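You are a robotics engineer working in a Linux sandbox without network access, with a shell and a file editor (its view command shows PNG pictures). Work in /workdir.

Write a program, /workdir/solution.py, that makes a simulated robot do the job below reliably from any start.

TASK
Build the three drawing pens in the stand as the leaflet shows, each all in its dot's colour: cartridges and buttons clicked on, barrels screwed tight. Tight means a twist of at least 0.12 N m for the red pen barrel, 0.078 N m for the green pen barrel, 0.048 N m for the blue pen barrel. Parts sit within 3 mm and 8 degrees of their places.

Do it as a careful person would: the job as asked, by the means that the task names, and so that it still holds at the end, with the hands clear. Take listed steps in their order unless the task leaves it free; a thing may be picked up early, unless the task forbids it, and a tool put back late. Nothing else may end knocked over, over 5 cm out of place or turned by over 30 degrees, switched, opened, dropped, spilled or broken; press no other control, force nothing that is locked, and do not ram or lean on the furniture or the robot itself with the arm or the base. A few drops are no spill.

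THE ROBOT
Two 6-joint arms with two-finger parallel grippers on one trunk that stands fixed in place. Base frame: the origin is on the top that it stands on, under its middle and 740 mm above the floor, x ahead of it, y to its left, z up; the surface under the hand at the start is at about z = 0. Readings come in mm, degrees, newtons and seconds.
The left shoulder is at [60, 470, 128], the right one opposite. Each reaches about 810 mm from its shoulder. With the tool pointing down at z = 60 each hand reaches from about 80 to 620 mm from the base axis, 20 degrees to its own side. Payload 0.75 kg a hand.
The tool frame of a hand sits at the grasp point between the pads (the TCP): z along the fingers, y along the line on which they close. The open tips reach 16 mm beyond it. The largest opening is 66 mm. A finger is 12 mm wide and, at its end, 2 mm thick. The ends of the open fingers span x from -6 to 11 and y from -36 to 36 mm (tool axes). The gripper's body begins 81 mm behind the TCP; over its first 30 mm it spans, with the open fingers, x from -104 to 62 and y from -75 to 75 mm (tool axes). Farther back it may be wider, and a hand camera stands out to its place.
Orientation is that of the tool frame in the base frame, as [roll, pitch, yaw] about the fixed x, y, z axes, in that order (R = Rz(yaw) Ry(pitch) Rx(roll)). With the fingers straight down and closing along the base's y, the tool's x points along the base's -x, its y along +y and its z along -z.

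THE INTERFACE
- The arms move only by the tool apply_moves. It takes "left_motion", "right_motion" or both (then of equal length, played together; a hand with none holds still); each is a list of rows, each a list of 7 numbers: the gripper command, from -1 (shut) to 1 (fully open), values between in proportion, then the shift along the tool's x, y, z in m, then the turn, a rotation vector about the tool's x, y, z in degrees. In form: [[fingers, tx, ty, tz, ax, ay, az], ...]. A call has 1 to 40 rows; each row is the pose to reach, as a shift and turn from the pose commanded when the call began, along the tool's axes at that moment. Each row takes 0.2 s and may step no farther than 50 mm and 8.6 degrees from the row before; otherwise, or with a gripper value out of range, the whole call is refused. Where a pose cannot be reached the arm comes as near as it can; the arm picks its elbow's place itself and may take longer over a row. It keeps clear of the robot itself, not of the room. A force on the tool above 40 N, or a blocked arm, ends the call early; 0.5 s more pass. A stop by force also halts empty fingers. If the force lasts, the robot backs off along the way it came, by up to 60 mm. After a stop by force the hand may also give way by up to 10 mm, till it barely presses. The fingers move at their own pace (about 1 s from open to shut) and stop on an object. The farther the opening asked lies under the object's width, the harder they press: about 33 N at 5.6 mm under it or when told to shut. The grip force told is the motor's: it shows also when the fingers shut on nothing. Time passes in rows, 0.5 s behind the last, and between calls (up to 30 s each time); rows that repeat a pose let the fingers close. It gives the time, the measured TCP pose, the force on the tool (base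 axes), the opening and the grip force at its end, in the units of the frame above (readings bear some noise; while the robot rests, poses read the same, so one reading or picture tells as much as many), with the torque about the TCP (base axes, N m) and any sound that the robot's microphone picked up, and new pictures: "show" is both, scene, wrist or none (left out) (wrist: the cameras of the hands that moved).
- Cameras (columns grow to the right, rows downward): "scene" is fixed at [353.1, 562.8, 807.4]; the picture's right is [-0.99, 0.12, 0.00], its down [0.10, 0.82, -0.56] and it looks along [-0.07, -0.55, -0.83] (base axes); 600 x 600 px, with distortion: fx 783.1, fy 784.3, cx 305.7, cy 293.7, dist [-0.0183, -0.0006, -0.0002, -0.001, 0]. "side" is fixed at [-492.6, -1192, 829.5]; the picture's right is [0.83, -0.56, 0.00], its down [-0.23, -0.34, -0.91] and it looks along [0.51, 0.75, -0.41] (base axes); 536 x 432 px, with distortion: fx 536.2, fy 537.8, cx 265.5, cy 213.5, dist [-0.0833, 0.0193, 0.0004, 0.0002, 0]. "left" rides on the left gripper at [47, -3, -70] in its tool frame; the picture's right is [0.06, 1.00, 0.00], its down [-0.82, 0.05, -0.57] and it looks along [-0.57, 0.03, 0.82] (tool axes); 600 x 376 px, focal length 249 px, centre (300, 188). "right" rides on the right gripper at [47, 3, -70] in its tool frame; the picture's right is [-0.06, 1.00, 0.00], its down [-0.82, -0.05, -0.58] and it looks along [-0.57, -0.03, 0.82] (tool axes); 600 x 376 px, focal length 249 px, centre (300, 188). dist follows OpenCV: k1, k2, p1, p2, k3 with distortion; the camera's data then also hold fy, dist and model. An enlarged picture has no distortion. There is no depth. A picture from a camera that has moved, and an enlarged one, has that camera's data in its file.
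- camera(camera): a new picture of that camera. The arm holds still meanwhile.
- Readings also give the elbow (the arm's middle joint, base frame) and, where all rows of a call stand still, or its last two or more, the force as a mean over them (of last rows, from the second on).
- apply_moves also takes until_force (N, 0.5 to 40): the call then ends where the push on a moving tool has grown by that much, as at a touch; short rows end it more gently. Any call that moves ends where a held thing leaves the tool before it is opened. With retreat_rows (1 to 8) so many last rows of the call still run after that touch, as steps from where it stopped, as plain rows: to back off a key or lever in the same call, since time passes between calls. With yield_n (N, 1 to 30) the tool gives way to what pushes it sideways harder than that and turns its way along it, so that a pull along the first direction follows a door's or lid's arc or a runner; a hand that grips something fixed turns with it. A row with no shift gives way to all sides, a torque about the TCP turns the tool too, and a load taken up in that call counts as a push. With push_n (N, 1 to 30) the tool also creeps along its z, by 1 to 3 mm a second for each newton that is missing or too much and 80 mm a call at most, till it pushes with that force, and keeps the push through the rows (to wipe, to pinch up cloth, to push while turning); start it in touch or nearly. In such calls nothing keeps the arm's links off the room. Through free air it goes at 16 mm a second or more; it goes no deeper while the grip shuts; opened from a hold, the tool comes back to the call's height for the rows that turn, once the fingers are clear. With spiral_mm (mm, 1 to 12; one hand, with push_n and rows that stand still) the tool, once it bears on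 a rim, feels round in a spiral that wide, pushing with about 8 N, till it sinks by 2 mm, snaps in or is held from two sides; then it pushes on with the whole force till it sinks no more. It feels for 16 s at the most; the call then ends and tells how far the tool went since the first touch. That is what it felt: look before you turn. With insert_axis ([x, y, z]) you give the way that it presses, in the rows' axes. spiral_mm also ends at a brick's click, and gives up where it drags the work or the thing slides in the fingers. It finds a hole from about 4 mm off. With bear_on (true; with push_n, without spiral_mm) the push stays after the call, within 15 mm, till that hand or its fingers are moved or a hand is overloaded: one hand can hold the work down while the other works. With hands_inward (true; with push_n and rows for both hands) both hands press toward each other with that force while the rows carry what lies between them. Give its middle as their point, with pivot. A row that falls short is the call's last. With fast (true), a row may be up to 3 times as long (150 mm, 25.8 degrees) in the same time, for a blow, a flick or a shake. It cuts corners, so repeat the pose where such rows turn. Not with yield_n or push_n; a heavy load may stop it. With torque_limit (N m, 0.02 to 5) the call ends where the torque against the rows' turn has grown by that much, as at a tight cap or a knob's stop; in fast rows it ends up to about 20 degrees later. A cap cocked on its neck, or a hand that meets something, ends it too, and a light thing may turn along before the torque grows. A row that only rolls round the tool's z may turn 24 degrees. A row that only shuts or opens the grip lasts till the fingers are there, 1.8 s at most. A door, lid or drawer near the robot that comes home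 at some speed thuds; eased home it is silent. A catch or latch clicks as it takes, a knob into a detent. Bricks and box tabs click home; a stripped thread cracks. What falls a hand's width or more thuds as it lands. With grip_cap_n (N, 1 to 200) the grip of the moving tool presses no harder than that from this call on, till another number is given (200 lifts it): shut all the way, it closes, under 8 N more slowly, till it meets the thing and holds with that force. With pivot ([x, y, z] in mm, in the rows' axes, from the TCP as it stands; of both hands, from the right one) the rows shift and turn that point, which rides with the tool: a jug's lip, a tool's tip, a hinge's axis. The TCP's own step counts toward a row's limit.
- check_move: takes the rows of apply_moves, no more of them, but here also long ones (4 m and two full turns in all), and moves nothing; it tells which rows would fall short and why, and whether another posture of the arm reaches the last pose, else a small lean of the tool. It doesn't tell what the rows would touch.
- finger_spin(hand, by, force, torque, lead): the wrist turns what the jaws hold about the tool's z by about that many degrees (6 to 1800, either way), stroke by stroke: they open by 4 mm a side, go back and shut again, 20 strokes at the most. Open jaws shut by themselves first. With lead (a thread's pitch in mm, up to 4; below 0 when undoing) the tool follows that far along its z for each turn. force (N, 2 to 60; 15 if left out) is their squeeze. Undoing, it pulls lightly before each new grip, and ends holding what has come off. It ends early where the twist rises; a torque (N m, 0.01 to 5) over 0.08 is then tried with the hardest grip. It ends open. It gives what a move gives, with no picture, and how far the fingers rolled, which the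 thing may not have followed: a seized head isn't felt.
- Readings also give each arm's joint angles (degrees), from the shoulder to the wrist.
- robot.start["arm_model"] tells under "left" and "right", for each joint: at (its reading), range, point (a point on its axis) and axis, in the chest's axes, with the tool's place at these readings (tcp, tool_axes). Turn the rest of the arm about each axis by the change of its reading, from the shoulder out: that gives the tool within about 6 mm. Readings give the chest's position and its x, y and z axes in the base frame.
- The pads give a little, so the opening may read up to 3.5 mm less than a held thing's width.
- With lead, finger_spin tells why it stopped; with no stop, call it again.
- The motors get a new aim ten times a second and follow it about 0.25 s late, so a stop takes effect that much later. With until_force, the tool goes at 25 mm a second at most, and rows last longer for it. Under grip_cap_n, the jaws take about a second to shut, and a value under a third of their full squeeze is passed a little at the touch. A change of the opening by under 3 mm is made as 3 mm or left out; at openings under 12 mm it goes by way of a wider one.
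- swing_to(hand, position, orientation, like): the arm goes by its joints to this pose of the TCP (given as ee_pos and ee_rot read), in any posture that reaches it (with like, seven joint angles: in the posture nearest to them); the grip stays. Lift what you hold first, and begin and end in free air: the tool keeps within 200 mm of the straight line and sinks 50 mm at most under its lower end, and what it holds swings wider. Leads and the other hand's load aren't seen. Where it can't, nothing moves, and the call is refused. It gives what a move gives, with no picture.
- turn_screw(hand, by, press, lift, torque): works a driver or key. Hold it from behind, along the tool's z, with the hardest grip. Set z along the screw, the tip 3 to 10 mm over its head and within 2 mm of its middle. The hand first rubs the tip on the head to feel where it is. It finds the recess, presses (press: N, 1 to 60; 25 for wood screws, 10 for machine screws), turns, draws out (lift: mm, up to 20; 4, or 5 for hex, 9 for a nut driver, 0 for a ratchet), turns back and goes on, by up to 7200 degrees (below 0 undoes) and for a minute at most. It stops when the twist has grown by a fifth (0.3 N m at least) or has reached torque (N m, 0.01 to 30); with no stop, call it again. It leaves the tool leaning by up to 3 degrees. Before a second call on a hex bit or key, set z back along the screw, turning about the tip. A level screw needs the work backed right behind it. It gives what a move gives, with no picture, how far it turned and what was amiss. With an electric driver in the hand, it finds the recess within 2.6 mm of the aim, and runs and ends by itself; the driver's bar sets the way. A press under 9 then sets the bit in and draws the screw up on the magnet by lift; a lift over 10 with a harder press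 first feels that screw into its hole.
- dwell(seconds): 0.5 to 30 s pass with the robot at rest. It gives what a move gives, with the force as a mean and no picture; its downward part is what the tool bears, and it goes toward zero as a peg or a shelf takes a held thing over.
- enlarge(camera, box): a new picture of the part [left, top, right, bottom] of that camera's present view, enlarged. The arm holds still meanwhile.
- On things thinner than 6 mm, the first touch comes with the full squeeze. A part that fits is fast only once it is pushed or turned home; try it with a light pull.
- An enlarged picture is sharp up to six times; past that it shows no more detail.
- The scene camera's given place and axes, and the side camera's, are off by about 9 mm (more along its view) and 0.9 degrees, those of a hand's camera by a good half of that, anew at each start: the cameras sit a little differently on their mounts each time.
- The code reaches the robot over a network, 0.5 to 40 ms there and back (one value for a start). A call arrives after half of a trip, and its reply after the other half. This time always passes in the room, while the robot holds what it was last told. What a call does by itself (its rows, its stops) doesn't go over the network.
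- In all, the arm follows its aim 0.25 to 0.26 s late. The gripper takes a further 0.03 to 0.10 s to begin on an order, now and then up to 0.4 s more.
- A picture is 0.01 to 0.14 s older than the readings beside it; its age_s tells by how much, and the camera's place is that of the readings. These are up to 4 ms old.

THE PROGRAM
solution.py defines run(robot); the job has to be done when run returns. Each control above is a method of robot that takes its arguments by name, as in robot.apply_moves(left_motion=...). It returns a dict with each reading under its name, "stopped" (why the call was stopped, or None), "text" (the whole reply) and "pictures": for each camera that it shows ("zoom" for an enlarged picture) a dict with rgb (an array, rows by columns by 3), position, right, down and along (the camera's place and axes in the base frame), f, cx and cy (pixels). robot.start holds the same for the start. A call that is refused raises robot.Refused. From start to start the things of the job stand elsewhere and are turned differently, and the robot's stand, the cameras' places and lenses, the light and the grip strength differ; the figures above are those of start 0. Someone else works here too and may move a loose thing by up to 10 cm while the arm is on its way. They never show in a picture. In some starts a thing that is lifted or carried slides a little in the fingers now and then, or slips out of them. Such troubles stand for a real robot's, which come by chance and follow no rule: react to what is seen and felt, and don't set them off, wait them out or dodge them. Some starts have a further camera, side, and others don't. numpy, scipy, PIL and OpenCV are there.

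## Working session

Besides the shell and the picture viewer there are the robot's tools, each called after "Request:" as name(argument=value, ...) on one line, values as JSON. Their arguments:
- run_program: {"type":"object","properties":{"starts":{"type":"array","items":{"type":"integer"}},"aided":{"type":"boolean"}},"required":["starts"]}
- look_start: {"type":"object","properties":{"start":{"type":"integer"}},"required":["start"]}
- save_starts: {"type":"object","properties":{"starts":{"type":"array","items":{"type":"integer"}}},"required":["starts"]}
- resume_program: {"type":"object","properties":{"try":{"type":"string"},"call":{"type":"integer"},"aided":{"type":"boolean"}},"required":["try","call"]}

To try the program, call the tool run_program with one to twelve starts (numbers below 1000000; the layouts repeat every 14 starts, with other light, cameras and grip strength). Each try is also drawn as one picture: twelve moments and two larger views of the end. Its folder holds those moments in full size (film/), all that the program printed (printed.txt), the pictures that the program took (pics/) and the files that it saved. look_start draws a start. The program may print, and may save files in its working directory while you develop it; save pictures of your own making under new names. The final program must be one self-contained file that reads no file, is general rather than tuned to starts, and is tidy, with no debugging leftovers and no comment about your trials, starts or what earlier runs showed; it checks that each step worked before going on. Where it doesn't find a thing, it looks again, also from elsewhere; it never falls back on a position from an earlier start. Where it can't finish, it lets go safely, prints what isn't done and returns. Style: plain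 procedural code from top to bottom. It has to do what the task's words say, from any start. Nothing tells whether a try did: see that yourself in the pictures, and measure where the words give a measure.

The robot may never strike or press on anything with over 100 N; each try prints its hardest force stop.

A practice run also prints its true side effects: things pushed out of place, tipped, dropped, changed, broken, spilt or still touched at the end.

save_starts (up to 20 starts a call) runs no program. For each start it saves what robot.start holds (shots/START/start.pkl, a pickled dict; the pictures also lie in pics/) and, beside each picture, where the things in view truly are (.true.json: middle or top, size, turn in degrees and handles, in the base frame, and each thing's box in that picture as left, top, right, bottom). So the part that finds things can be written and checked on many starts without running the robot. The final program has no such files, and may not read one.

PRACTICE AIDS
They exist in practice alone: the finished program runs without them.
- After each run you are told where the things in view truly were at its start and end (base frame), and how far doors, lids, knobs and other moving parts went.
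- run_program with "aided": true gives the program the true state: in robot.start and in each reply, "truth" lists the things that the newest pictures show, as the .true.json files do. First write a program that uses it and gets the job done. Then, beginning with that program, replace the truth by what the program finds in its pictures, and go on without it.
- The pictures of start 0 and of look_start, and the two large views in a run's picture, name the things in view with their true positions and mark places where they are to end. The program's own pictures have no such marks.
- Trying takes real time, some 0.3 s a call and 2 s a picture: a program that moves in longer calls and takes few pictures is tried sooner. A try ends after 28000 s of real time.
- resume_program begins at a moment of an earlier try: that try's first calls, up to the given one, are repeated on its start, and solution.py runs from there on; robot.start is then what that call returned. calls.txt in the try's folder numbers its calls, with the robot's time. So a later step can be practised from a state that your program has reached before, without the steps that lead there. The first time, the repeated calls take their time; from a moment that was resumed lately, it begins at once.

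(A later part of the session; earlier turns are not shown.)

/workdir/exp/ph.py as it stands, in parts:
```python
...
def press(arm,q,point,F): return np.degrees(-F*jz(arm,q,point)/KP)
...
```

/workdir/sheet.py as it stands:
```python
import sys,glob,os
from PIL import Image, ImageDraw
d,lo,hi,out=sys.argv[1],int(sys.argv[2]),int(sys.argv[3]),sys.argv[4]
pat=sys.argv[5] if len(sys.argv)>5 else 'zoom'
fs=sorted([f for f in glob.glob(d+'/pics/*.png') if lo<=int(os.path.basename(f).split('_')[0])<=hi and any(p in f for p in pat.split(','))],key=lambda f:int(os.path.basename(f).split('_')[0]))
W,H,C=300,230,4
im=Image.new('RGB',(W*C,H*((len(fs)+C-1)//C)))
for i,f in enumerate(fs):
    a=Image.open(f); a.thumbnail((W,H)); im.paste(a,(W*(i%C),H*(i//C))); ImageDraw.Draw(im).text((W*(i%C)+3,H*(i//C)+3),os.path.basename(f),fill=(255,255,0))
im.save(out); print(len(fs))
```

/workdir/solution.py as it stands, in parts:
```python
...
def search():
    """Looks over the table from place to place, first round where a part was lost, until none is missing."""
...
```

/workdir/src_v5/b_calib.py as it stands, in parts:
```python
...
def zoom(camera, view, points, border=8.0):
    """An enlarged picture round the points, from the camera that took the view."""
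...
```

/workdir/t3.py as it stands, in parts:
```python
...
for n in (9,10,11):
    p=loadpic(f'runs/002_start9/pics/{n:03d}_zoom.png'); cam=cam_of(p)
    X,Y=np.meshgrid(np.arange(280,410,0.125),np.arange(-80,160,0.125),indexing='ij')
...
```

View /workdir/v/a.png

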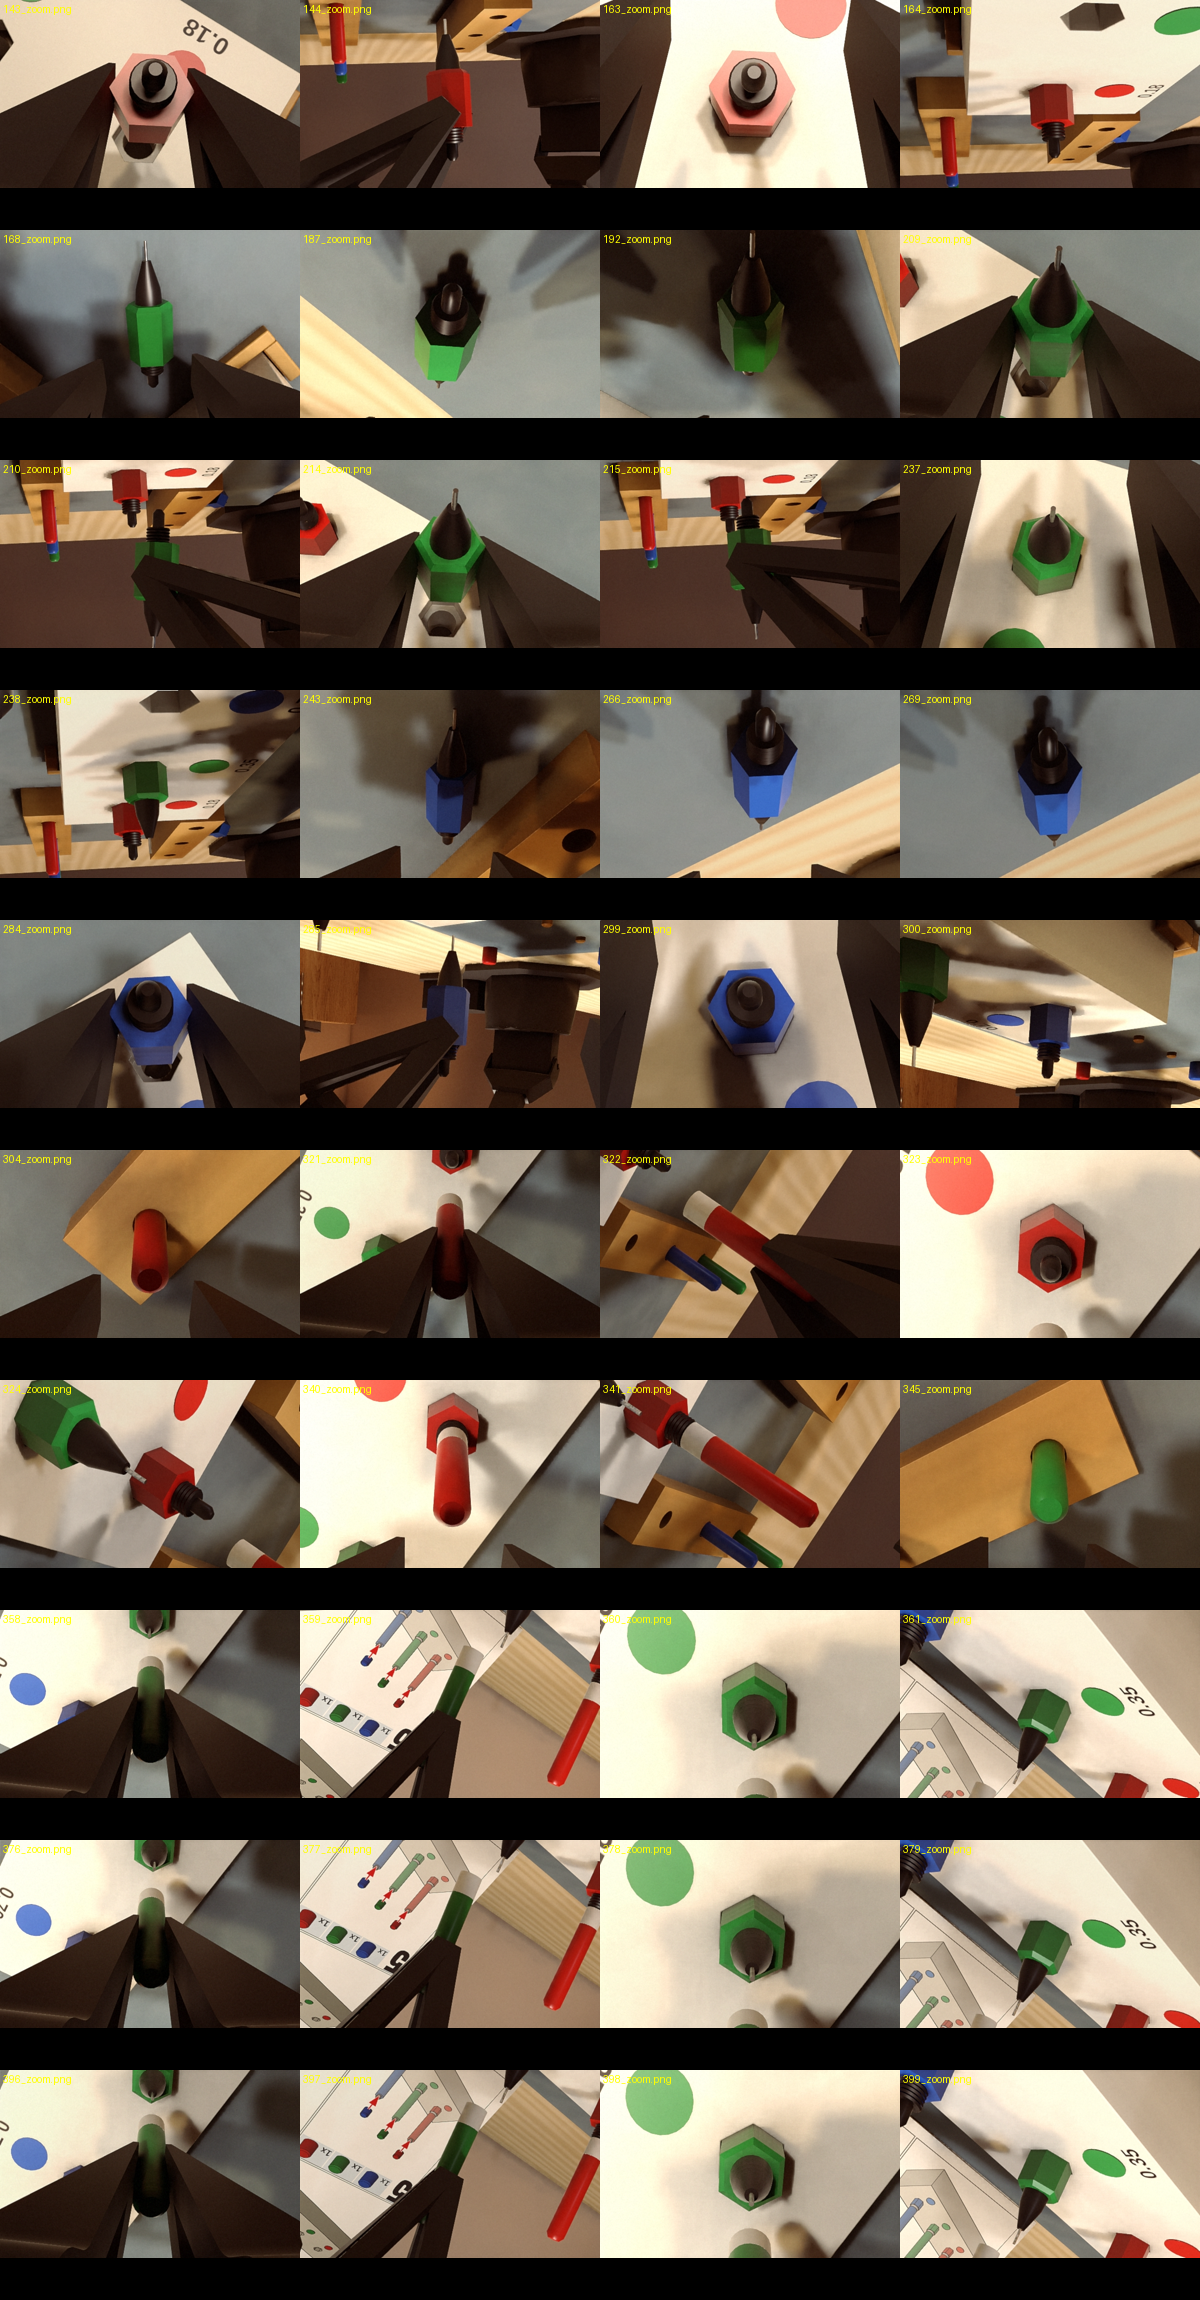

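```bash
cd /workdir && ls runs/045_start30011/pics | grep 'zoom.png' | sed 's/_zoom.png//' | sort -n | tr '\n' ' '; grep -v '^   \[' runs/046_start30011/log.txt | awk '/BEGIN red barrel/{p=1} /BEGIN blue barrel/{p=0} p' | grep -v 'roll\|grip\|tighten' | cut -c1-200; python3 sheet.py runs/045_start30011 365 560 v/a.png zoom
```

```text
004 079 080 081 082 083 089 090 092 095 096 102 103 108 125 126 143 144 150 167 180 181 196 197 201 230 247 248 261 262 268 284 285 286 287 301 302 308 319 320 321 322 335 336 341 353 354 355 356 369 370 375 390 391 392 393 411 412 413 414 435 436 437 438 463 464 465 466 470 471 472 473 488 489 490 491 496 497 498 499 516 517 518 519 534 535 536 537 565 566 567 568 588 589 590 591 602 603 604 605 619 620 623 624 635 648 649 650 651 668 669 670 671 685 686 687 688 711 712 715 716 725 737 738 739 740 756 757 764 775 786 796 814 815 820 821 824 829 849 861 862 863 864 888 889 895 906 918 930 953 954 958 973 974 975 976 1002 1003 1004 1005 1020 1021 1022 1023 1036 1037 1038 1039 1055 1056 1057 1058 1081 1082 1083 1084 1105 1106 1107 1108 1121 1122 1129 1142 1157 1168 1196 1197 1205 1221 1222 1223 1224 1235 1236 1243 1260 1261 1262 1263 1281 1282 1288 1300 1301 1302 1303 1317 1318 [370 t685] BEGIN red barrel
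[370 t685] plan red barrel right build merit -1.6 tilt 45 q [ 57.  33.  74.  30.  35. 138.] cpu 0.3
[375 t701]   rest red barrel o [  50.  -169.9   16.3] mid [  49.9 -169.9   54.3] ax [-0.1 -0.1] head -140 sc 168 sh [0.83 0.87] shift [-0.   0.   0.5 -0.3]
[382 t709] picked 13.3
[387 t726]   post [ 0.93 -0.26 -0.27] dist 191 cpu 1.0
[392 t727]   pen red cartridge o [ 8.9 59.8 66.5] mid [10.6 59.2 94.5] ax [ 3.6 -1.1] head -17 sc 137 sh [0.5  0.98] shift [ 0.   0.  -0.5 -0.3] cut [0.3, 1.0]
[392 t727]   hand red barrel o [  9.7  62.5 135.7] mid [  9.6  62.2 173.7] ax [-0.2 -0.4] head -114 sc 228 sh [0.92 0.95] shift [-0.   0.1  0.1  0.1] cut [-0.6  0.1  0.6 -0.1 -0.2 -0. ] open 13.3
[395 t731]   peck rim n 3 [ 0.2  1.3 54.8] [ 0.6 -0.1]
[401 t735]   peck rim n 6 [ 0.6  1.5 54.6] [0.4 0.3]
[408 t738]   pen red cartridge o [ 9.1 59.6 66.1] mid [11.3 59.4 94. ] ax [ 4.6 -0.5] head -6 sc 136 sh [0.5  0.98] shift [ 0.   0.  -0.4 -0.3] cut [0.3, 1.0]
[408 t738]   hand red barrel o [ 12.   58.4 128.9] mid [ 12.1  58.5 166.9] ax [0.1 0.3] head 61 sc 246 sh [0.95 0.97] shift [-0.   0.1  0.1  0. ] cut [ 0.1 -0.1 -0.1  0.1 -0.  -0. ] open 13.3
[411 t741]   peck rim n 3 [-0.1  0.2 55. ] [0.5 0.1]
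[416 t745]   peck rim n 5 [ 1.5  0.6 55.2] [ 0.2 -0.1]
[423 t748]   pen red cartridge o [ 9.7 59.2 65.7] mid [12.9 58.6 93.5] ax [ 6.6 -1.2] head -10 sc 134 sh [0.5  0.97] shift [ 0.   0.  -0.1 -0.2] cut [0.3, 1.0]
[423 t748]   hand red barrel o [ 11.8  58.1 128.9] mid [ 11.8  58.4 166.9] ax [-0.   0.3] head 95 sc 236 sh [0.93 0.97] shift [-0.  0.  0. -0.] cut [ 0.3  0.   0.3  0.  -0.1  0. ] open 13.3
[426 t751]   peck rim n 3 [ 0.8  1.7 56. ] [0.2 0. ]
[429 t753]   peck rim n 3 [ 0.3  1.4 55.9] [ 0.1 -0.1]
[433 t768]   post [-0.59 -0.75 -0.28] dist 148 cpu 1.0
[438 t768]   pen red cartridge o [ 7.8 60.1 66.8] mid [ 7.9 60.2 94.8] ax [0.2 0.3] head 58 sc 139 sh [0.81 0.97] shift [ 0.  -0.1  0.1  0.1] [0.3, 0.3]
[438 t768]   hand red barrel o [ 15.2  57.8 131. ] mid [ 15.1  57.5 169. ] ax [-0.1 -0.5] head -101 sc 158 sh [0.93 0.77] shift [ 0.  0. -0.  0.] cut [-0.5 -0.5 -0.5 -0.2  0.4 -0. ] open 13.1
[441 t772]   peck IN n 3 [ 0.1  0.2 49.8] [0.5 0.6]
[445 t778]   press False n 4 [0.  0.4 3.5] [ 0.2 -0.1]
[451 t782]   pen red barrel o [ 8.2 60.2 64.8] mid [  8.   60.1 102.8] ax [-0.2 -0.2] head -134 sc 268 sh [0.85 0.93] shift [-0.   0.2  0.1 -0. ] [0.3, 0.3]
[451 t782]   inspect 3.8
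[459 t808]   pen red barrel o [ 8.5 59.8 64.9] mid [  8.4  59.9 102.9] ax [-0.2  0.2] head 136 sc 144 sh [0.95] shift [-0. -0.] [0.2]
[471 t836]   pen red barrel o [ 8.3 59.9 64.1] mid [  8.2  60.1 102.1] ax [-0.2  0.2] head 137 sc 121 sh [0.91] shift [0. 0.] [0.2]
[483 t858]   pen red barrel o [ 8.1 60.1 63. ] mid [  8.   60.3 101. ] ax [-0.2  0.3] head 127 sc 115 sh [0.9] shift [0. 0.] [0.2]
[496 t886]   pen red barrel o [ 8.  60.4 62.2] mid [  7.9  60.4 100.2] ax [-0.1  0. ] head 146 sc 110 sh [0.89] shift [0. 0.] [0.2]
[517 t925]   post [ 0.9   0.32 -0.29] dist 188 cpu 0.6
[520 t925]   pen red barrel o [ 8.1 60.1 60.8] mid [ 7.9 59.9 98.8] ax [-0.4 -0.2] head -146 sc 271 sh [0.85 0.94] shift [-0.1 -0.1 -0.2  0.1] [0.3, 0.3]
[520 t925]   inspect -0.2
[520 t925] DONE red barrel
[520 t925] BEGIN green barrel
[520 t925] plan green barrel right build merit -1.1 tilt 30 q [  64.   29.   74.  -14.   51. -149.] cpu 0.3
[524 t943]   rest green barrel o [  49.9 -225.    16. ] mid [  49.9 -225.    54. ] ax [-0.  0.] head 150 sc 233 sh [0.89 0.96] shift [ 0.  -0.   0.4 -0.2]
[530 t950] picked 13.1
[534 t964]   post [ 0.21 -0.9  -0.39] dist 189 cpu 0.8
[539 t964]   pen green cartridge o [ 8.  -0.7 66.4] mid [ 8.2 -1.4 94.4] ax [ 0.3 -1.4] head -77 sc 114 sh [0.5  0.96] shift [ 0.  0. -0. -0.] cut [0.3, 0.3]
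[539 t964]   hand green barrel o [  6.1  -0.  132.5] mid [  6.5   0.3 170.5] ax [0.7 0.5] head 33 sc 167 sh [0.84 0.9 ] shift [ 0.  -0.1 -0.  -0.1] cut [ 0.6 -0.1  1.  -0.2 -0.9 -0. ] open 12.9
[544 t969]   peck rim n 5 [ 0.9  1.4 54.9] [-0.1  0.2]
[554 t977]   peck IN n 10 [-0.   0.1 50.5] [-0.6  1. ]
[558 t983]   press False n 4 [-0.5  3.   4.7] [-0.4 -0.2]
[564 t987]   pen green barrel o [ 8.   0.3 64.8] mid [  8.    0.1 102.8] ax [-0.1 -0.3] head -112 sc 228 sh [0.88 0.98] shift [ 0.2 -0.  -0.  -0.1] [0.3, 0.3]
[564 t987]   inspect 3.8
[573 t1014]   pen green barrel o [ 8.2 -0.3 64.5] mid [  8.1   0.1 102.5] ax [-0.1  0.6] head 99 sc 139 sh [0.94] shift [-0.  -0.1] [0.2]
[586 t1042]   pen green barrel o [ 8.1 -0.3 63.7] mid [  7.9  -0.  101.7] ax [-0.2  0.5] head 110 sc 130 sh [0.94] shift [ 0. -0.] [0.2]
[598 t1070]   pen green barrel o [ 8.1 -0.4 63. ] mid [  8.   -0.1 101. ] ax [-0.2  0.4] head 112 sc 120 sh [0.91] shift [ 0. -0.] [0.2]
[611 t1093]   pen green barrel o [ 8.1 -0.5 62.4] mid [  8.   -0.4 100.4] ax [-0.1  0.2] head 125 sc 111 sh [0.89] shift [ 0. -0.] [0.2]
[634 t1133]   post [-0.21  0.94 -0.28] dist 241 cpu 0.4
[637 t1134]   pen green barrel o [ 8.  -0.1 61.3] mid [ 7.9  0.  99.3] ax [-0.2  0.2] head 131 sc 253 sh [0.94 0.87] shift [-0.1 -0.  -0.1 -0.1] [0.3, 0.3]
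[637 t1134]   inspect 0.3
[637 t1134] DONE green barrel
39
```

View /workdir/v/a.png

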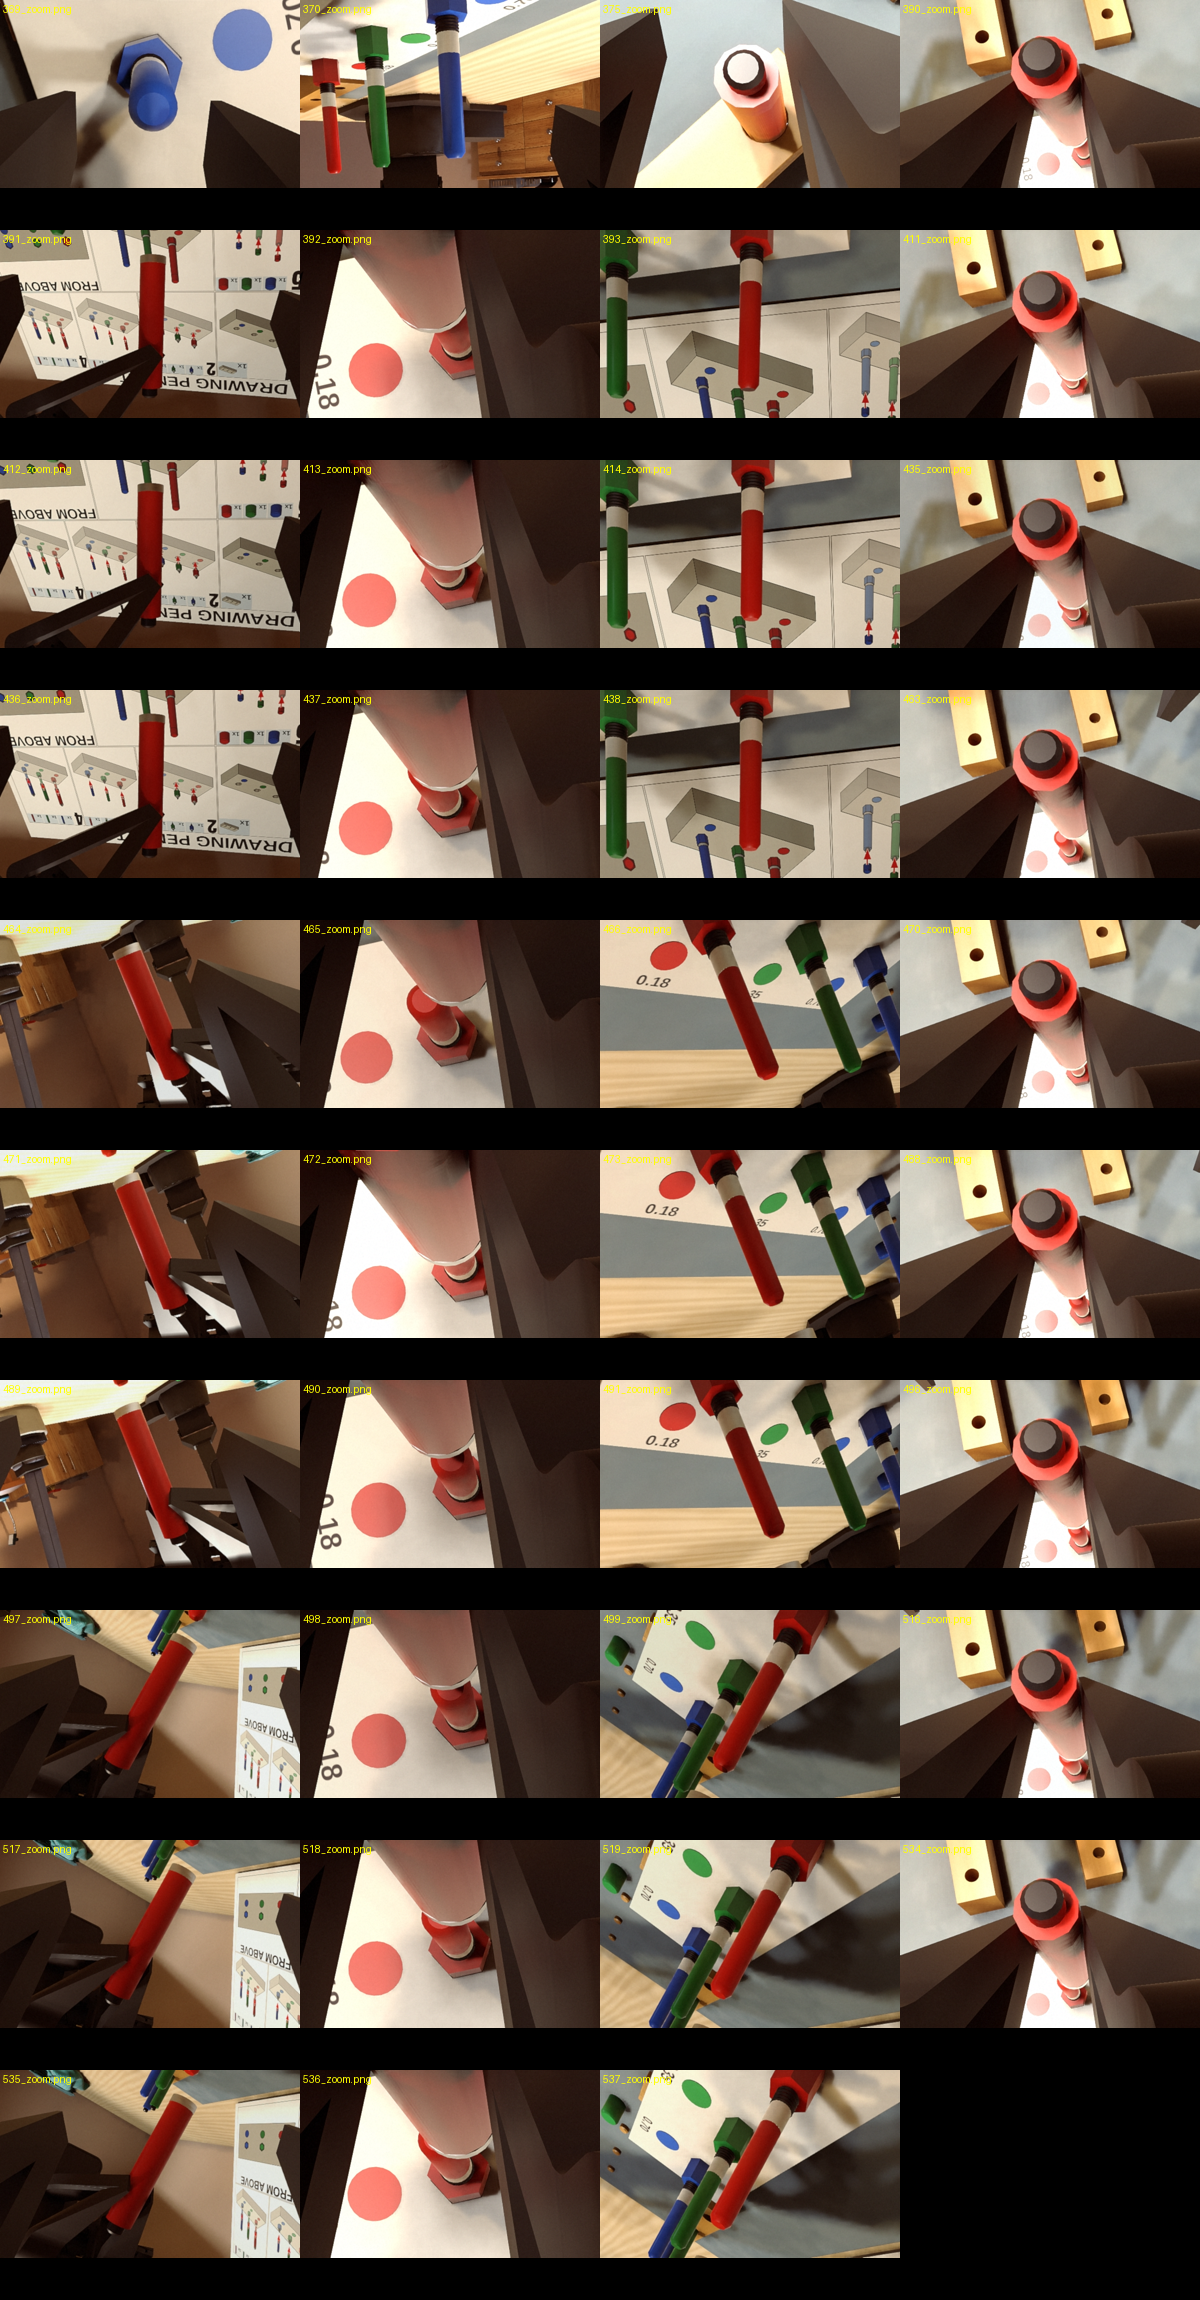

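```bash
cd /workdir && python3 sheet.py runs/045_start30011 600 760 v/a.png zoom
```

```text
32
```

View /workdir/v/a.png

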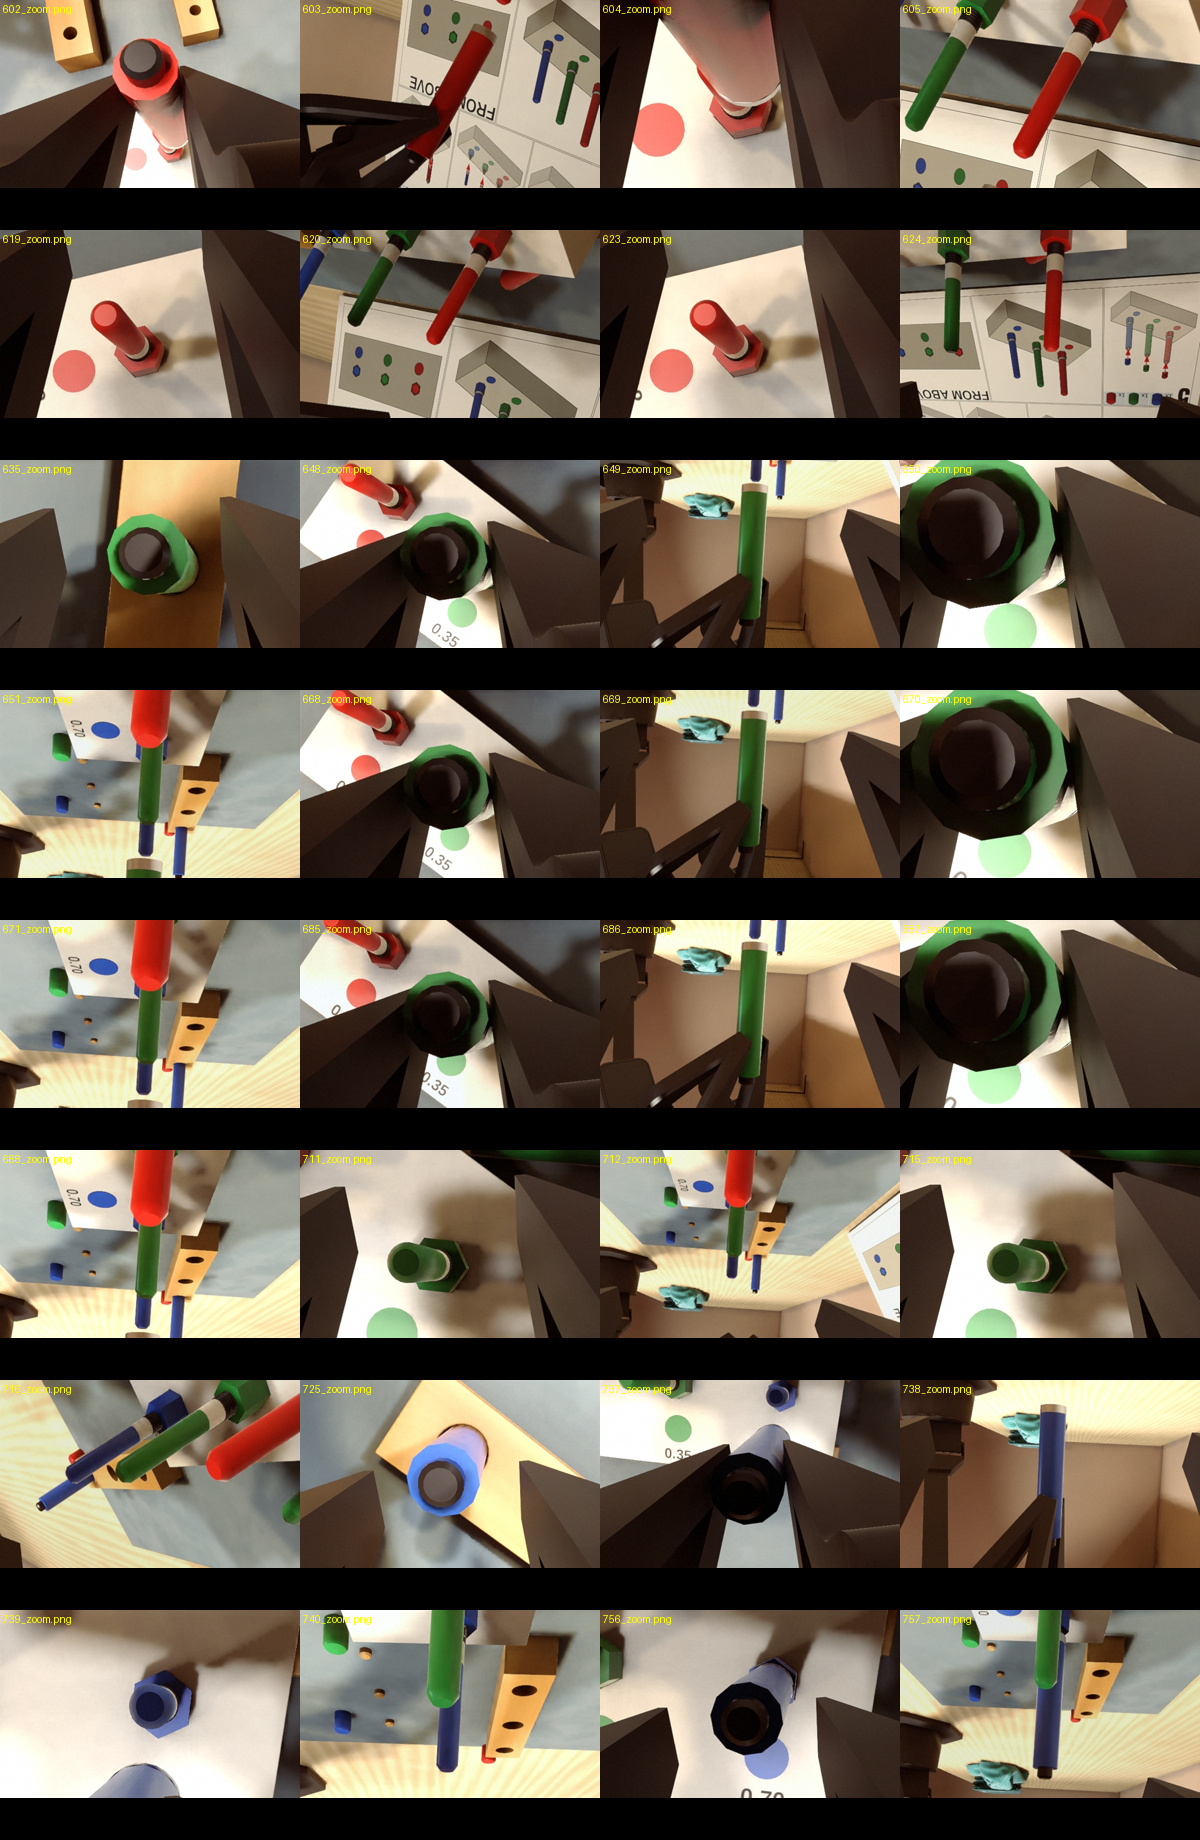

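```bash
cd /workdir && cp solution_044.py solution.py; sed -n '600,626p;700,713p' runs/045_start30011/calls.txt | tr '\n' ';'; echo; grep -v "s apply_moves$\|s enlarge$" runs/045_start138/calls.txt | head; cat exp/probe.py; python3 - <<'EOF'
import glob,re,collections,numpy as np
rows=collections.defaultdict(list); press=[]
for f in sorted(glob.glob('/workdir/runs/0[34]*_start*/log.txt')):
    if int(f.split('/')[3][:3])<36: continue
    cur=None; own=None; first=True
    for l in open(f):
        m=re.search(r'\] plan (\w+) (nib unit|cartridge|barrel|button) (\w+) build .*tilt (\d+)',l)
        if m: cur=(m[2],int(m[4])); own=None; continue
        m=re.search(r'   pen .* sh \[([\d.]+) +([\d.]+) *\]',l)
        if m: own=float(m[1])
        m=re.search(r'peck (IN|rim)',l)
        if m and cur and own is not None and cur[0]!='nib unit': rows[cur+(own==0.5,)].append(m[1]=='IN')
        m=re.search(r'press \w+ n \d+ \[([^\]]*)\]',l)
        if m and cur and cur[0]=='barrel': press.append([float(x) for x in m[1].split()])
for k in sorted(rows): print(k,len(rows[k]),'in rate %.2f'%np.mean(rows[k]))
p=np.array(press); print(len(p),np.percentile(p[:,2],[0,1,5,25,50,75,95,100]),np.percentile(np.hypot(p[:,0],p[:,1]),[50,90,99,100]))
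EOF
```

```text
600 914.6 s enlarge;601 914.6 s enlarge;602 915.8 s apply_moves;603 916.5 s apply_moves;604 917.2 s apply_moves;605 918.0 s apply_moves;606 918.7 s apply_moves;607 919.4 s apply_moves;608 920.3 s apply_moves;609 921.2 s apply_moves;610 922.0 s apply_moves;611 922.7 s apply_moves;612 923.4 s apply_moves;613 924.1 s apply_moves;614 925.0 s apply_moves;615 926.0 s apply_moves;616 926.7 s apply_moves;617 927.4 s apply_moves;618 927.6 s enlarge;619 927.6 s enlarge;620 927.6 s enlarge;621 927.6 s enlarge;622 928.8 s apply_moves;623 929.7 s apply_moves;624 930.4 s apply_moves;625 931.1 s apply_moves;626 932.0 s apply_moves;700 1020.2 s apply_moves;701 1022.2 s apply_moves;702 1023.5 s apply_moves;703 1024.2 s apply_moves;704 1024.5 s enlarge;705 1024.5 s enlarge;706 1031.0 s apply_moves;707 1034.3 s apply_moves;708 1035.2 s apply_moves;709 1037.4 s apply_moves;710 1038.1 s apply_moves;711 1038.8 s apply_moves;712 1039.0 s enlarge;713 1039.8 s apply_moves;
def run(robot):
    job.robot, job.stand, job.clicks, job.parts = robot, np.eye(4), 0, {}
    job.arms=[make_arm(s) for s in ('left','right')]
    rng=np.random.default_rng(1); out=[]
    for arm in job.arms[::-1]: follow(arm,[np.r_[arm.q[0],PARK[1:]],PARK])
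    arm=job.arms[0]
    for q1 in (-95,-60,-25,10):
        follow(arm,[np.array([q1,-15,110,0,85,0.])]); n=0
        while n<110:
            q=np.array([q1+rng.uniform(-15,15),rng.uniform(-60,40),rng.uniform(100,165),rng.uniform(-100,100),rng.uniform(15,118),rng.uniform(-160,160)])
            e,w,T=links(arm,q)
            if norm((w-arm.shoulder)[:2])>260 or not 10<T[2,3]<220 or T[2,2]>-.45 or (w-arm.shoulder)[:2]@spin(q[0])[:2,0]<40: continue
            n+=1; o=inv(motor_pose(arm,arm.aim))
            rows=[row(arm,six_of(o@motor_pose(arm,x))) for x in np.linspace(arm.aim,q,7)[1:]]
            try: out.append((q,robot.check_move(left_motion=rows)['text']))
            except robot.Refused as e: out.append((q,'REF '+str(e)))
    _pk.dump(out,open('probe.pkl','wb'))
('barrel', 0, False) 7 in rate 0.86
('barrel', 15, False) 42 in rate 0.83
('barrel', 30, False) 50 in rate 0.82
('barrel', 30, True) 2 in rate 0.50
('barrel', 45, False) 36 in rate 0.78
('barrel', 45, True) 6 in rate 0.00
('barrel', 50, False) 1 in rate 1.00
('button', 0, False) 24 in rate 1.00
('button', 15, False) 53 in rate 0.77
('button', 30, False) 32 in rate 0.88
('button', 45, False) 27 in rate 0.85
('cartridge', 0, False) 101 in rate 0.74
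('cartridge', 15, False) 60 in rate 0.57
('cartridge', 30, False) 4 in rate 0.50
('cartridge', 45, False) 6 in rate 0.50
112 [1.2   2.5   2.9   3.3   3.4   3.7   4.145 5.6  ] [1.09310074 2.50718852 3.66175382 4.00249922]
```

```bash
cd /workdir && python3 - <<'EOF'
import glob,os
for run in ('045_start30011','045_start139'):
    calls=[int(l.split()[0]) for l in open(f'runs/{run}/calls.txt') if 'enlarge' in l]
    pics=sorted(int(os.path.basename(f).split('_')[0]) for f in glob.glob(f'runs/{run}/pics/*zoom.png'))
    print(run,len(calls),len(pics),[(p,c) for p,c in zip(pics,calls) if (560<p<720 if '30011' in run else 160<p<240)])
EOF
head -c 600 runs/045_start138/calls.txt | tr '\n' ';'; python3 - <<'EOF'
import glob,os
run='045_start138'
L=[l.split() for l in open(f'/workdir/runs/{run}/calls.txt')]
print({' '.join(l[3:]) for l in L})
print(sorted(int(os.path.basename(f).split('_')[0]) for f in glob.glob(f'/workdir/runs/{run}/pics/*zoom.png')))
EOF
grep -h "force\|stop" runs/046_start138/log.txt | cut -c1-200 | head -20;  grep -v '^   \[' runs/046_start138/log.txt | grep 'plan\|settle' | cut -c1-140
```

```text
045_start30011 209 209 [(565, 517), (566, 518), (567, 519), (568, 520), (588, 540), (589, 541), (590, 542), (591, 543), (602, 554), (603, 555), (604, 556), (605, 557), (619, 570), (620, 571), (623, 574), (624, 575), (635, 586), (648, 598), (649, 599), (650, 600), (651, 601), (668, 618), (669, 619), (670, 620), (671, 621), (685, 635), (686, 636), (687, 637), (688, 638), (711, 660), (712, 661), (715, 664), (716, 665)]
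045_start139 566 566 [(163, 133), (164, 134), (168, 138), (187, 155), (192, 159), (209, 175), (210, 176), (214, 180), (215, 181), (237, 202), (238, 203)]
1 1.4 s apply_moves;2 3.5 s apply_moves;3 3.5 s enlarge;4 7.9 s apply_moves;5 8.6 s apply_moves;6 17.3 s apply_moves;7 22.7 s apply_moves;8 23.4 s apply_moves;9 31.4 s apply_moves;10 32.1 s apply_moves;11 40.8 s apply_moves;12 46.7 s apply_moves;13 47.5 s apply_moves;14 53.1 s apply_moves;15 53.9 s apply_moves;16 54.6 s apply_moves;17 63.3 s apply_moves;18 66.0 s apply_moves;19 66.8 s apply_moves;20 75.1 s apply_moves;21 75.9 s apply_moves;22 84.1 s apply_moves;23 84.9 s apply_moves;24 92.6 s apply_moves;25 93.4 s apply_moves;26 98.3 s apply_moves;27 99.1 s apply_moves;28 104.0 s apply_moves;2{'apply_moves', 'enlarge'}
[3, 79, 80, 81, 82, 83, 88, 89, 95, 96, 102, 103, 104, 109, 113, 134, 149, 150, 163, 164, 169, 199, 202, 205, 224, 241, 242, 273, 274, 281, 294, 295, 309, 310, 314, 331, 332, 333, 334, 346, 347, 352, 366, 367, 368, 369, 381, 382, 387, 402, 403, 404, 405, 417, 418, 423, 437, 438, 439, 440, 455, 456, 465, 479, 489, 502, 529, 548, 549, 553, 567, 568, 569, 570, 583, 584, 592, 605, 616, 626, 648, 649, 653, 666, 667, 668, 669, 690, 691, 698, 712, 725, 738, 754, 755, 759, 772, 773, 774, 775, 786, 787, 794, 810, 811, 812, 813, 826, 827, 832, 846, 847, 848, 849, 863, 864]
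   [419 t831 apply_moves] stopped in row 34 (left hand): the torque grew by the amount asked; the commanded pose is now the measured one []
   [530 t1034 apply_moves] stopped in row 34 (left hand): the torque grew by the amount asked; the commanded pose is now the measured one []
   [634 t1220 apply_moves] stopped in row 38 (right hand): the torque grew by the amount asked; the commanded pose is now the measured on []
[69 t226] plan red nib unit left shift merit -2.0 tilt 105 q [-59.  20. 105. -17.  56. -91.] cpu 0.8
[86 t266] plan red nib unit left build merit -1.6 tilt 45 q [-35.  41.  71. -38.  92. -60.] cpu 0.0
[123 t314] plan green nib unit right shift merit -2.4 tilt 120 q [  60.   45.   62.   32.   80. -106.] cpu 0.8
[141 t352] plan green nib unit left build merit -1.7 tilt 45 q [-40.  49.  55. -40.  94. -68.] cpu 0.0
[185 t423] plan blue nib unit left build merit -3.4 tilt 45 q [-69.  28.  95.  57.  33.  97.] cpu 0.0
[228 t492] plan red cartridge left build merit -0.0 tilt 0 q [-52.  26.  76.   1.  79.  -4.] cpu 0.3
[261 t540] plan green cartridge left build merit -0.0 tilt 0 q [-56.  37.  57.   1.  87.   2.] cpu 0.3
[297 t592] plan blue cartridge left build merit -0.6 tilt 15 q [ -55.   39.   56.   -9.   76. -136.] cpu 0.3
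[335 t649] plan red barrel right build merit -1.6 tilt 45 q [  69.   33.   72.  -32.   39. -131.] cpu 0.3
[348 t674]   settle True 7 [ 1.2  0.2 -0. ] [ 0.1 -0.   0.1]
[439 t856] plan green barrel right build merit -1.1 tilt 30 q [  64.   28.   74.  -13.   51. -149.] cpu 0.3
[549 t1059] plan blue barrel right build merit -0.6 tilt 15 q [  61.   30.   68.  -10.   74. -126.] cpu 0.3
[553 t1075] plan blue barrel right build merit -0.6 tilt 15 q [  61.   30.   68.  -10.   74. -126.] cpu 0.3
[648 t1241] plan red button right build merit -1.5 tilt 45 q [  66.   30.   73.  -18.   35. -151.] cpu 0.4
[683 t1293] plan green button left build merit -0.7 tilt 0 q [-56.  36.  51.   1.  94. -98.] cpu 0.5
[717 t1346] plan blue button right build merit -0.6 tilt 15 q [  61.   31.   60.  -11.   82. -117.] cpu 0.5
```

```bash
cd /workdir && python3 sheet.py runs/045_start138 165 226 v/a.png zoom,left,right; awk '$1>=138 && $1<=178' runs/045_start138/calls.txt | tr '\n' ';'; cat > solution.py <<'EOF'
def run(robot):
    s=robot.start
    for k in ('right_ee_pos','right_ee_rot','right_force','right_opening','right_joint angles'): print(k,s[k])
    r=robot.camera(camera='scene')
    r2=robot.camera(camera='left')
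    for q in (r,r2):
        for t in q.get('truth',[]):
            if t['name'].startswith(('red nib','red ink','red pen','green nib','green ink','green pen')): print(t['name'],t['centre'],t.get('tilt'))
        print()
EOF
```

```text
10
138 374.1 s apply_moves;139 374.8 s apply_moves;140 375.6 s apply_moves;141 376.9 s apply_moves;142 378.1 s apply_moves;143 379.4 s apply_moves;144 387.1 s apply_moves;145 388.3 s apply_moves;146 389.6 s apply_moves;147 390.6 s apply_moves;148 391.5 s apply_moves;149 392.5 s apply_moves;150 393.5 s apply_moves;151 394.4 s apply_moves;152 396.2 s apply_moves;153 402.3 s apply_moves;154 403.4 s apply_moves;155 404.3 s apply_moves;156 405.1 s apply_moves;157 406.0 s apply_moves;158 407.1 s apply_moves;159 408.5 s apply_moves;160 416.9 s apply_moves;161 417.6 s apply_moves;162 425.8 s apply_moves;163 426.5 s apply_moves;164 427.3 s apply_moves;165 427.4 s enlarge;166 430.4 s apply_moves;167 430.6 s enlarge;168 438.9 s apply_moves;169 439.7 s apply_moves;170 439.7 s enlarge;171 442.7 s apply_moves;172 443.4 s apply_moves;173 444.2 s apply_moves;174 445.5 s apply_moves;175 446.2 s apply_moves;176 447.4 s apply_moves;177 448.7 s apply_moves;178 454.9 s apply_moves;
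```

View /workdir/v/a.png

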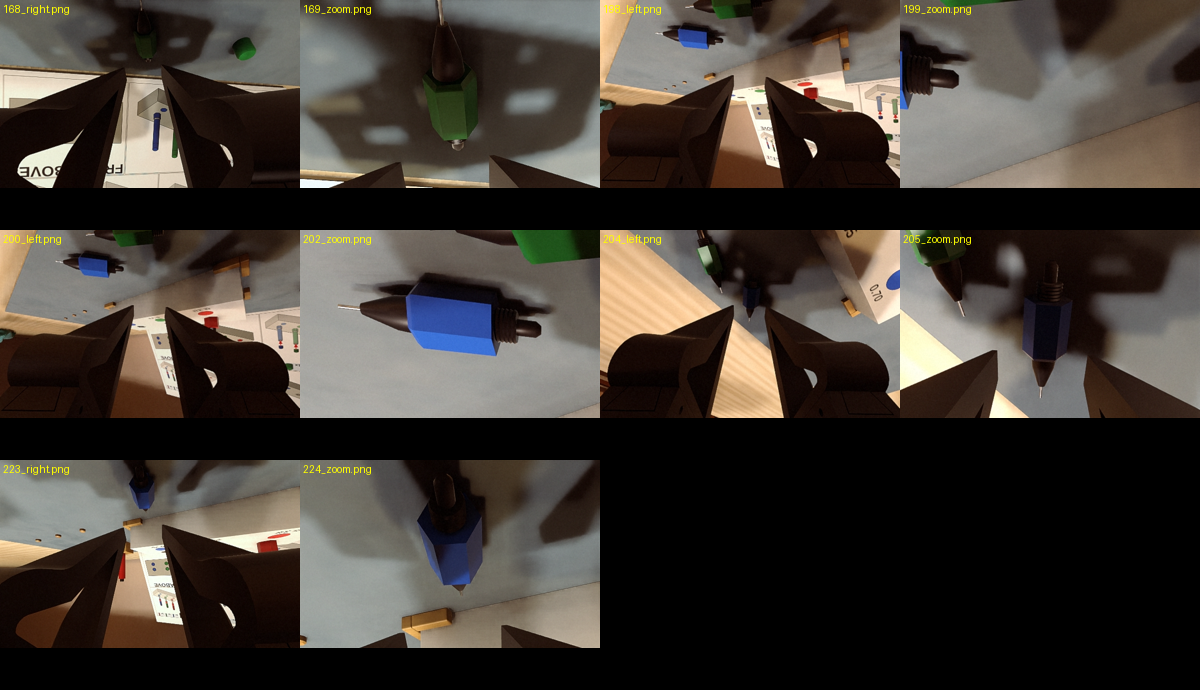

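Request:
resume_program(try="045_start30011", call=565, aided=true)

```text
start 30011: the program ran to its end; ended at 852 s after 2 calls; force stops 0; side effects: dp ink red is still touched; dp barrel red is still touched; picture: runs/047_start30011/film.png
truly, at the start (base frame, mm): red nib unit middle [472.0, 93.0, 20.0], turned -20.0 degrees; green nib unit middle [410.0, 145.0, 20.0], turned -59.0 degrees; blue nib unit middle [256.0, 78.0, 20.0], turned 162.0 degrees; red ink cartridge middle [395.0, 210.0, 40.0], turned -90.0 degrees; red pen barrel middle [395.0, -130.0, 55.0], turned -90.0 degrees; red end button middle [385.0, -296.0, 20.0], turned 77.0 degrees; green ink cartridge middle [395.0, 320.0, 40.0], turned -90.0 degrees; green pen barrel middle [395.0, -185.0, 55.0], turned -90.0 degrees; green end button middle [284.0, -101.0, 20.0], turned 83.0 degrees; blue ink cartridge middle [395.0, 265.0, 40.0], turned -90.0 degrees; blue pen barrel middle [395.0, -240.0, 55.0], turned -90.0 degrees; blue end button middle [257.0, -228.0, 20.0], turned 161.0 degrees; pen stand middle [345.0, 40.0, 30.0], turned -90.0 degrees; pen parts board middle [345.0, 40.0, 19.0], turned -90.0 degrees; drawing pen set leaflet middle [614.0, 9.0, 133.0], turned -89.0 degrees
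truly, at the end (base frame, mm): red nib unit middle [353.0, 100.0, 46.0], turned -150.0 degrees; green nib unit middle [353.0, 40.0, 47.0], turned -151.0 degrees; blue nib unit middle [353.0, -20.0, 47.0], turned -30.0 degrees; red ink cartridge middle [352.0, 102.0, 91.0], turned -111.0 degrees; red pen barrel middle [363.0, 96.0, 100.0], turned -150.0 degrees; red end button middle [385.0, -296.0, 20.0], turned 77.0 degrees; green ink cartridge middle [353.0, 40.0, 91.0], turned -120.0 degrees; green pen barrel middle [395.0, -185.0, 55.0], turned -90.0 degrees; green end button middle [284.0, -101.0, 20.0], turned 83.0 degrees; blue ink cartridge middle [353.0, -20.0, 91.0], turned 10.0 degrees; blue pen barrel middle [395.0, -240.0, 55.0], turned -90.0 degrees; blue end button middle [257.0, -228.0, 20.0], turned 161.0 degrees; pen stand middle [345.0, 40.0, 30.0], turned -90.0 degrees; pen parts board middle [345.0, 40.0, 19.0], turned -90.0 degrees; drawing pen set leaflet middle [614.0, 9.0, 133.0], turned -89.0 degrees
right_ee_pos [363.0, 83.7, 119.8]
right_ee_rot [-179.4, -44.3, 78.7]
right_force [5.9, 5.0, 12.5]
right_opening 13.1
right_joint angles [56.3, 32.9, 0.0, 73.6, 28.7, 35.0, 139.3]
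red nib unit [353.0, 100.0, 46.0] 1
green nib unit [353.0, 40.0, 47.0] 0
red ink cartridge [352.0, 102.0, 91.0] 4
red pen barrel [363.0, 96.0, 100.0] 1
green ink cartridge [353.0, 40.0, 91.0] 0
green pen barrel [395.0, -185.0, 55.0] 0

red nib unit [353.0, 100.0, 46.0] 1
green nib unit [353.0, 40.0, 47.0] 0
red ink cartridge [352.0, 102.0, 91.0] 4
red pen barrel [363.0, 96.0, 100.0] 1
green ink cartridge [353.0, 40.0, 91.0] 0
green pen barrel [395.0, -185.0, 55.0] 0
```

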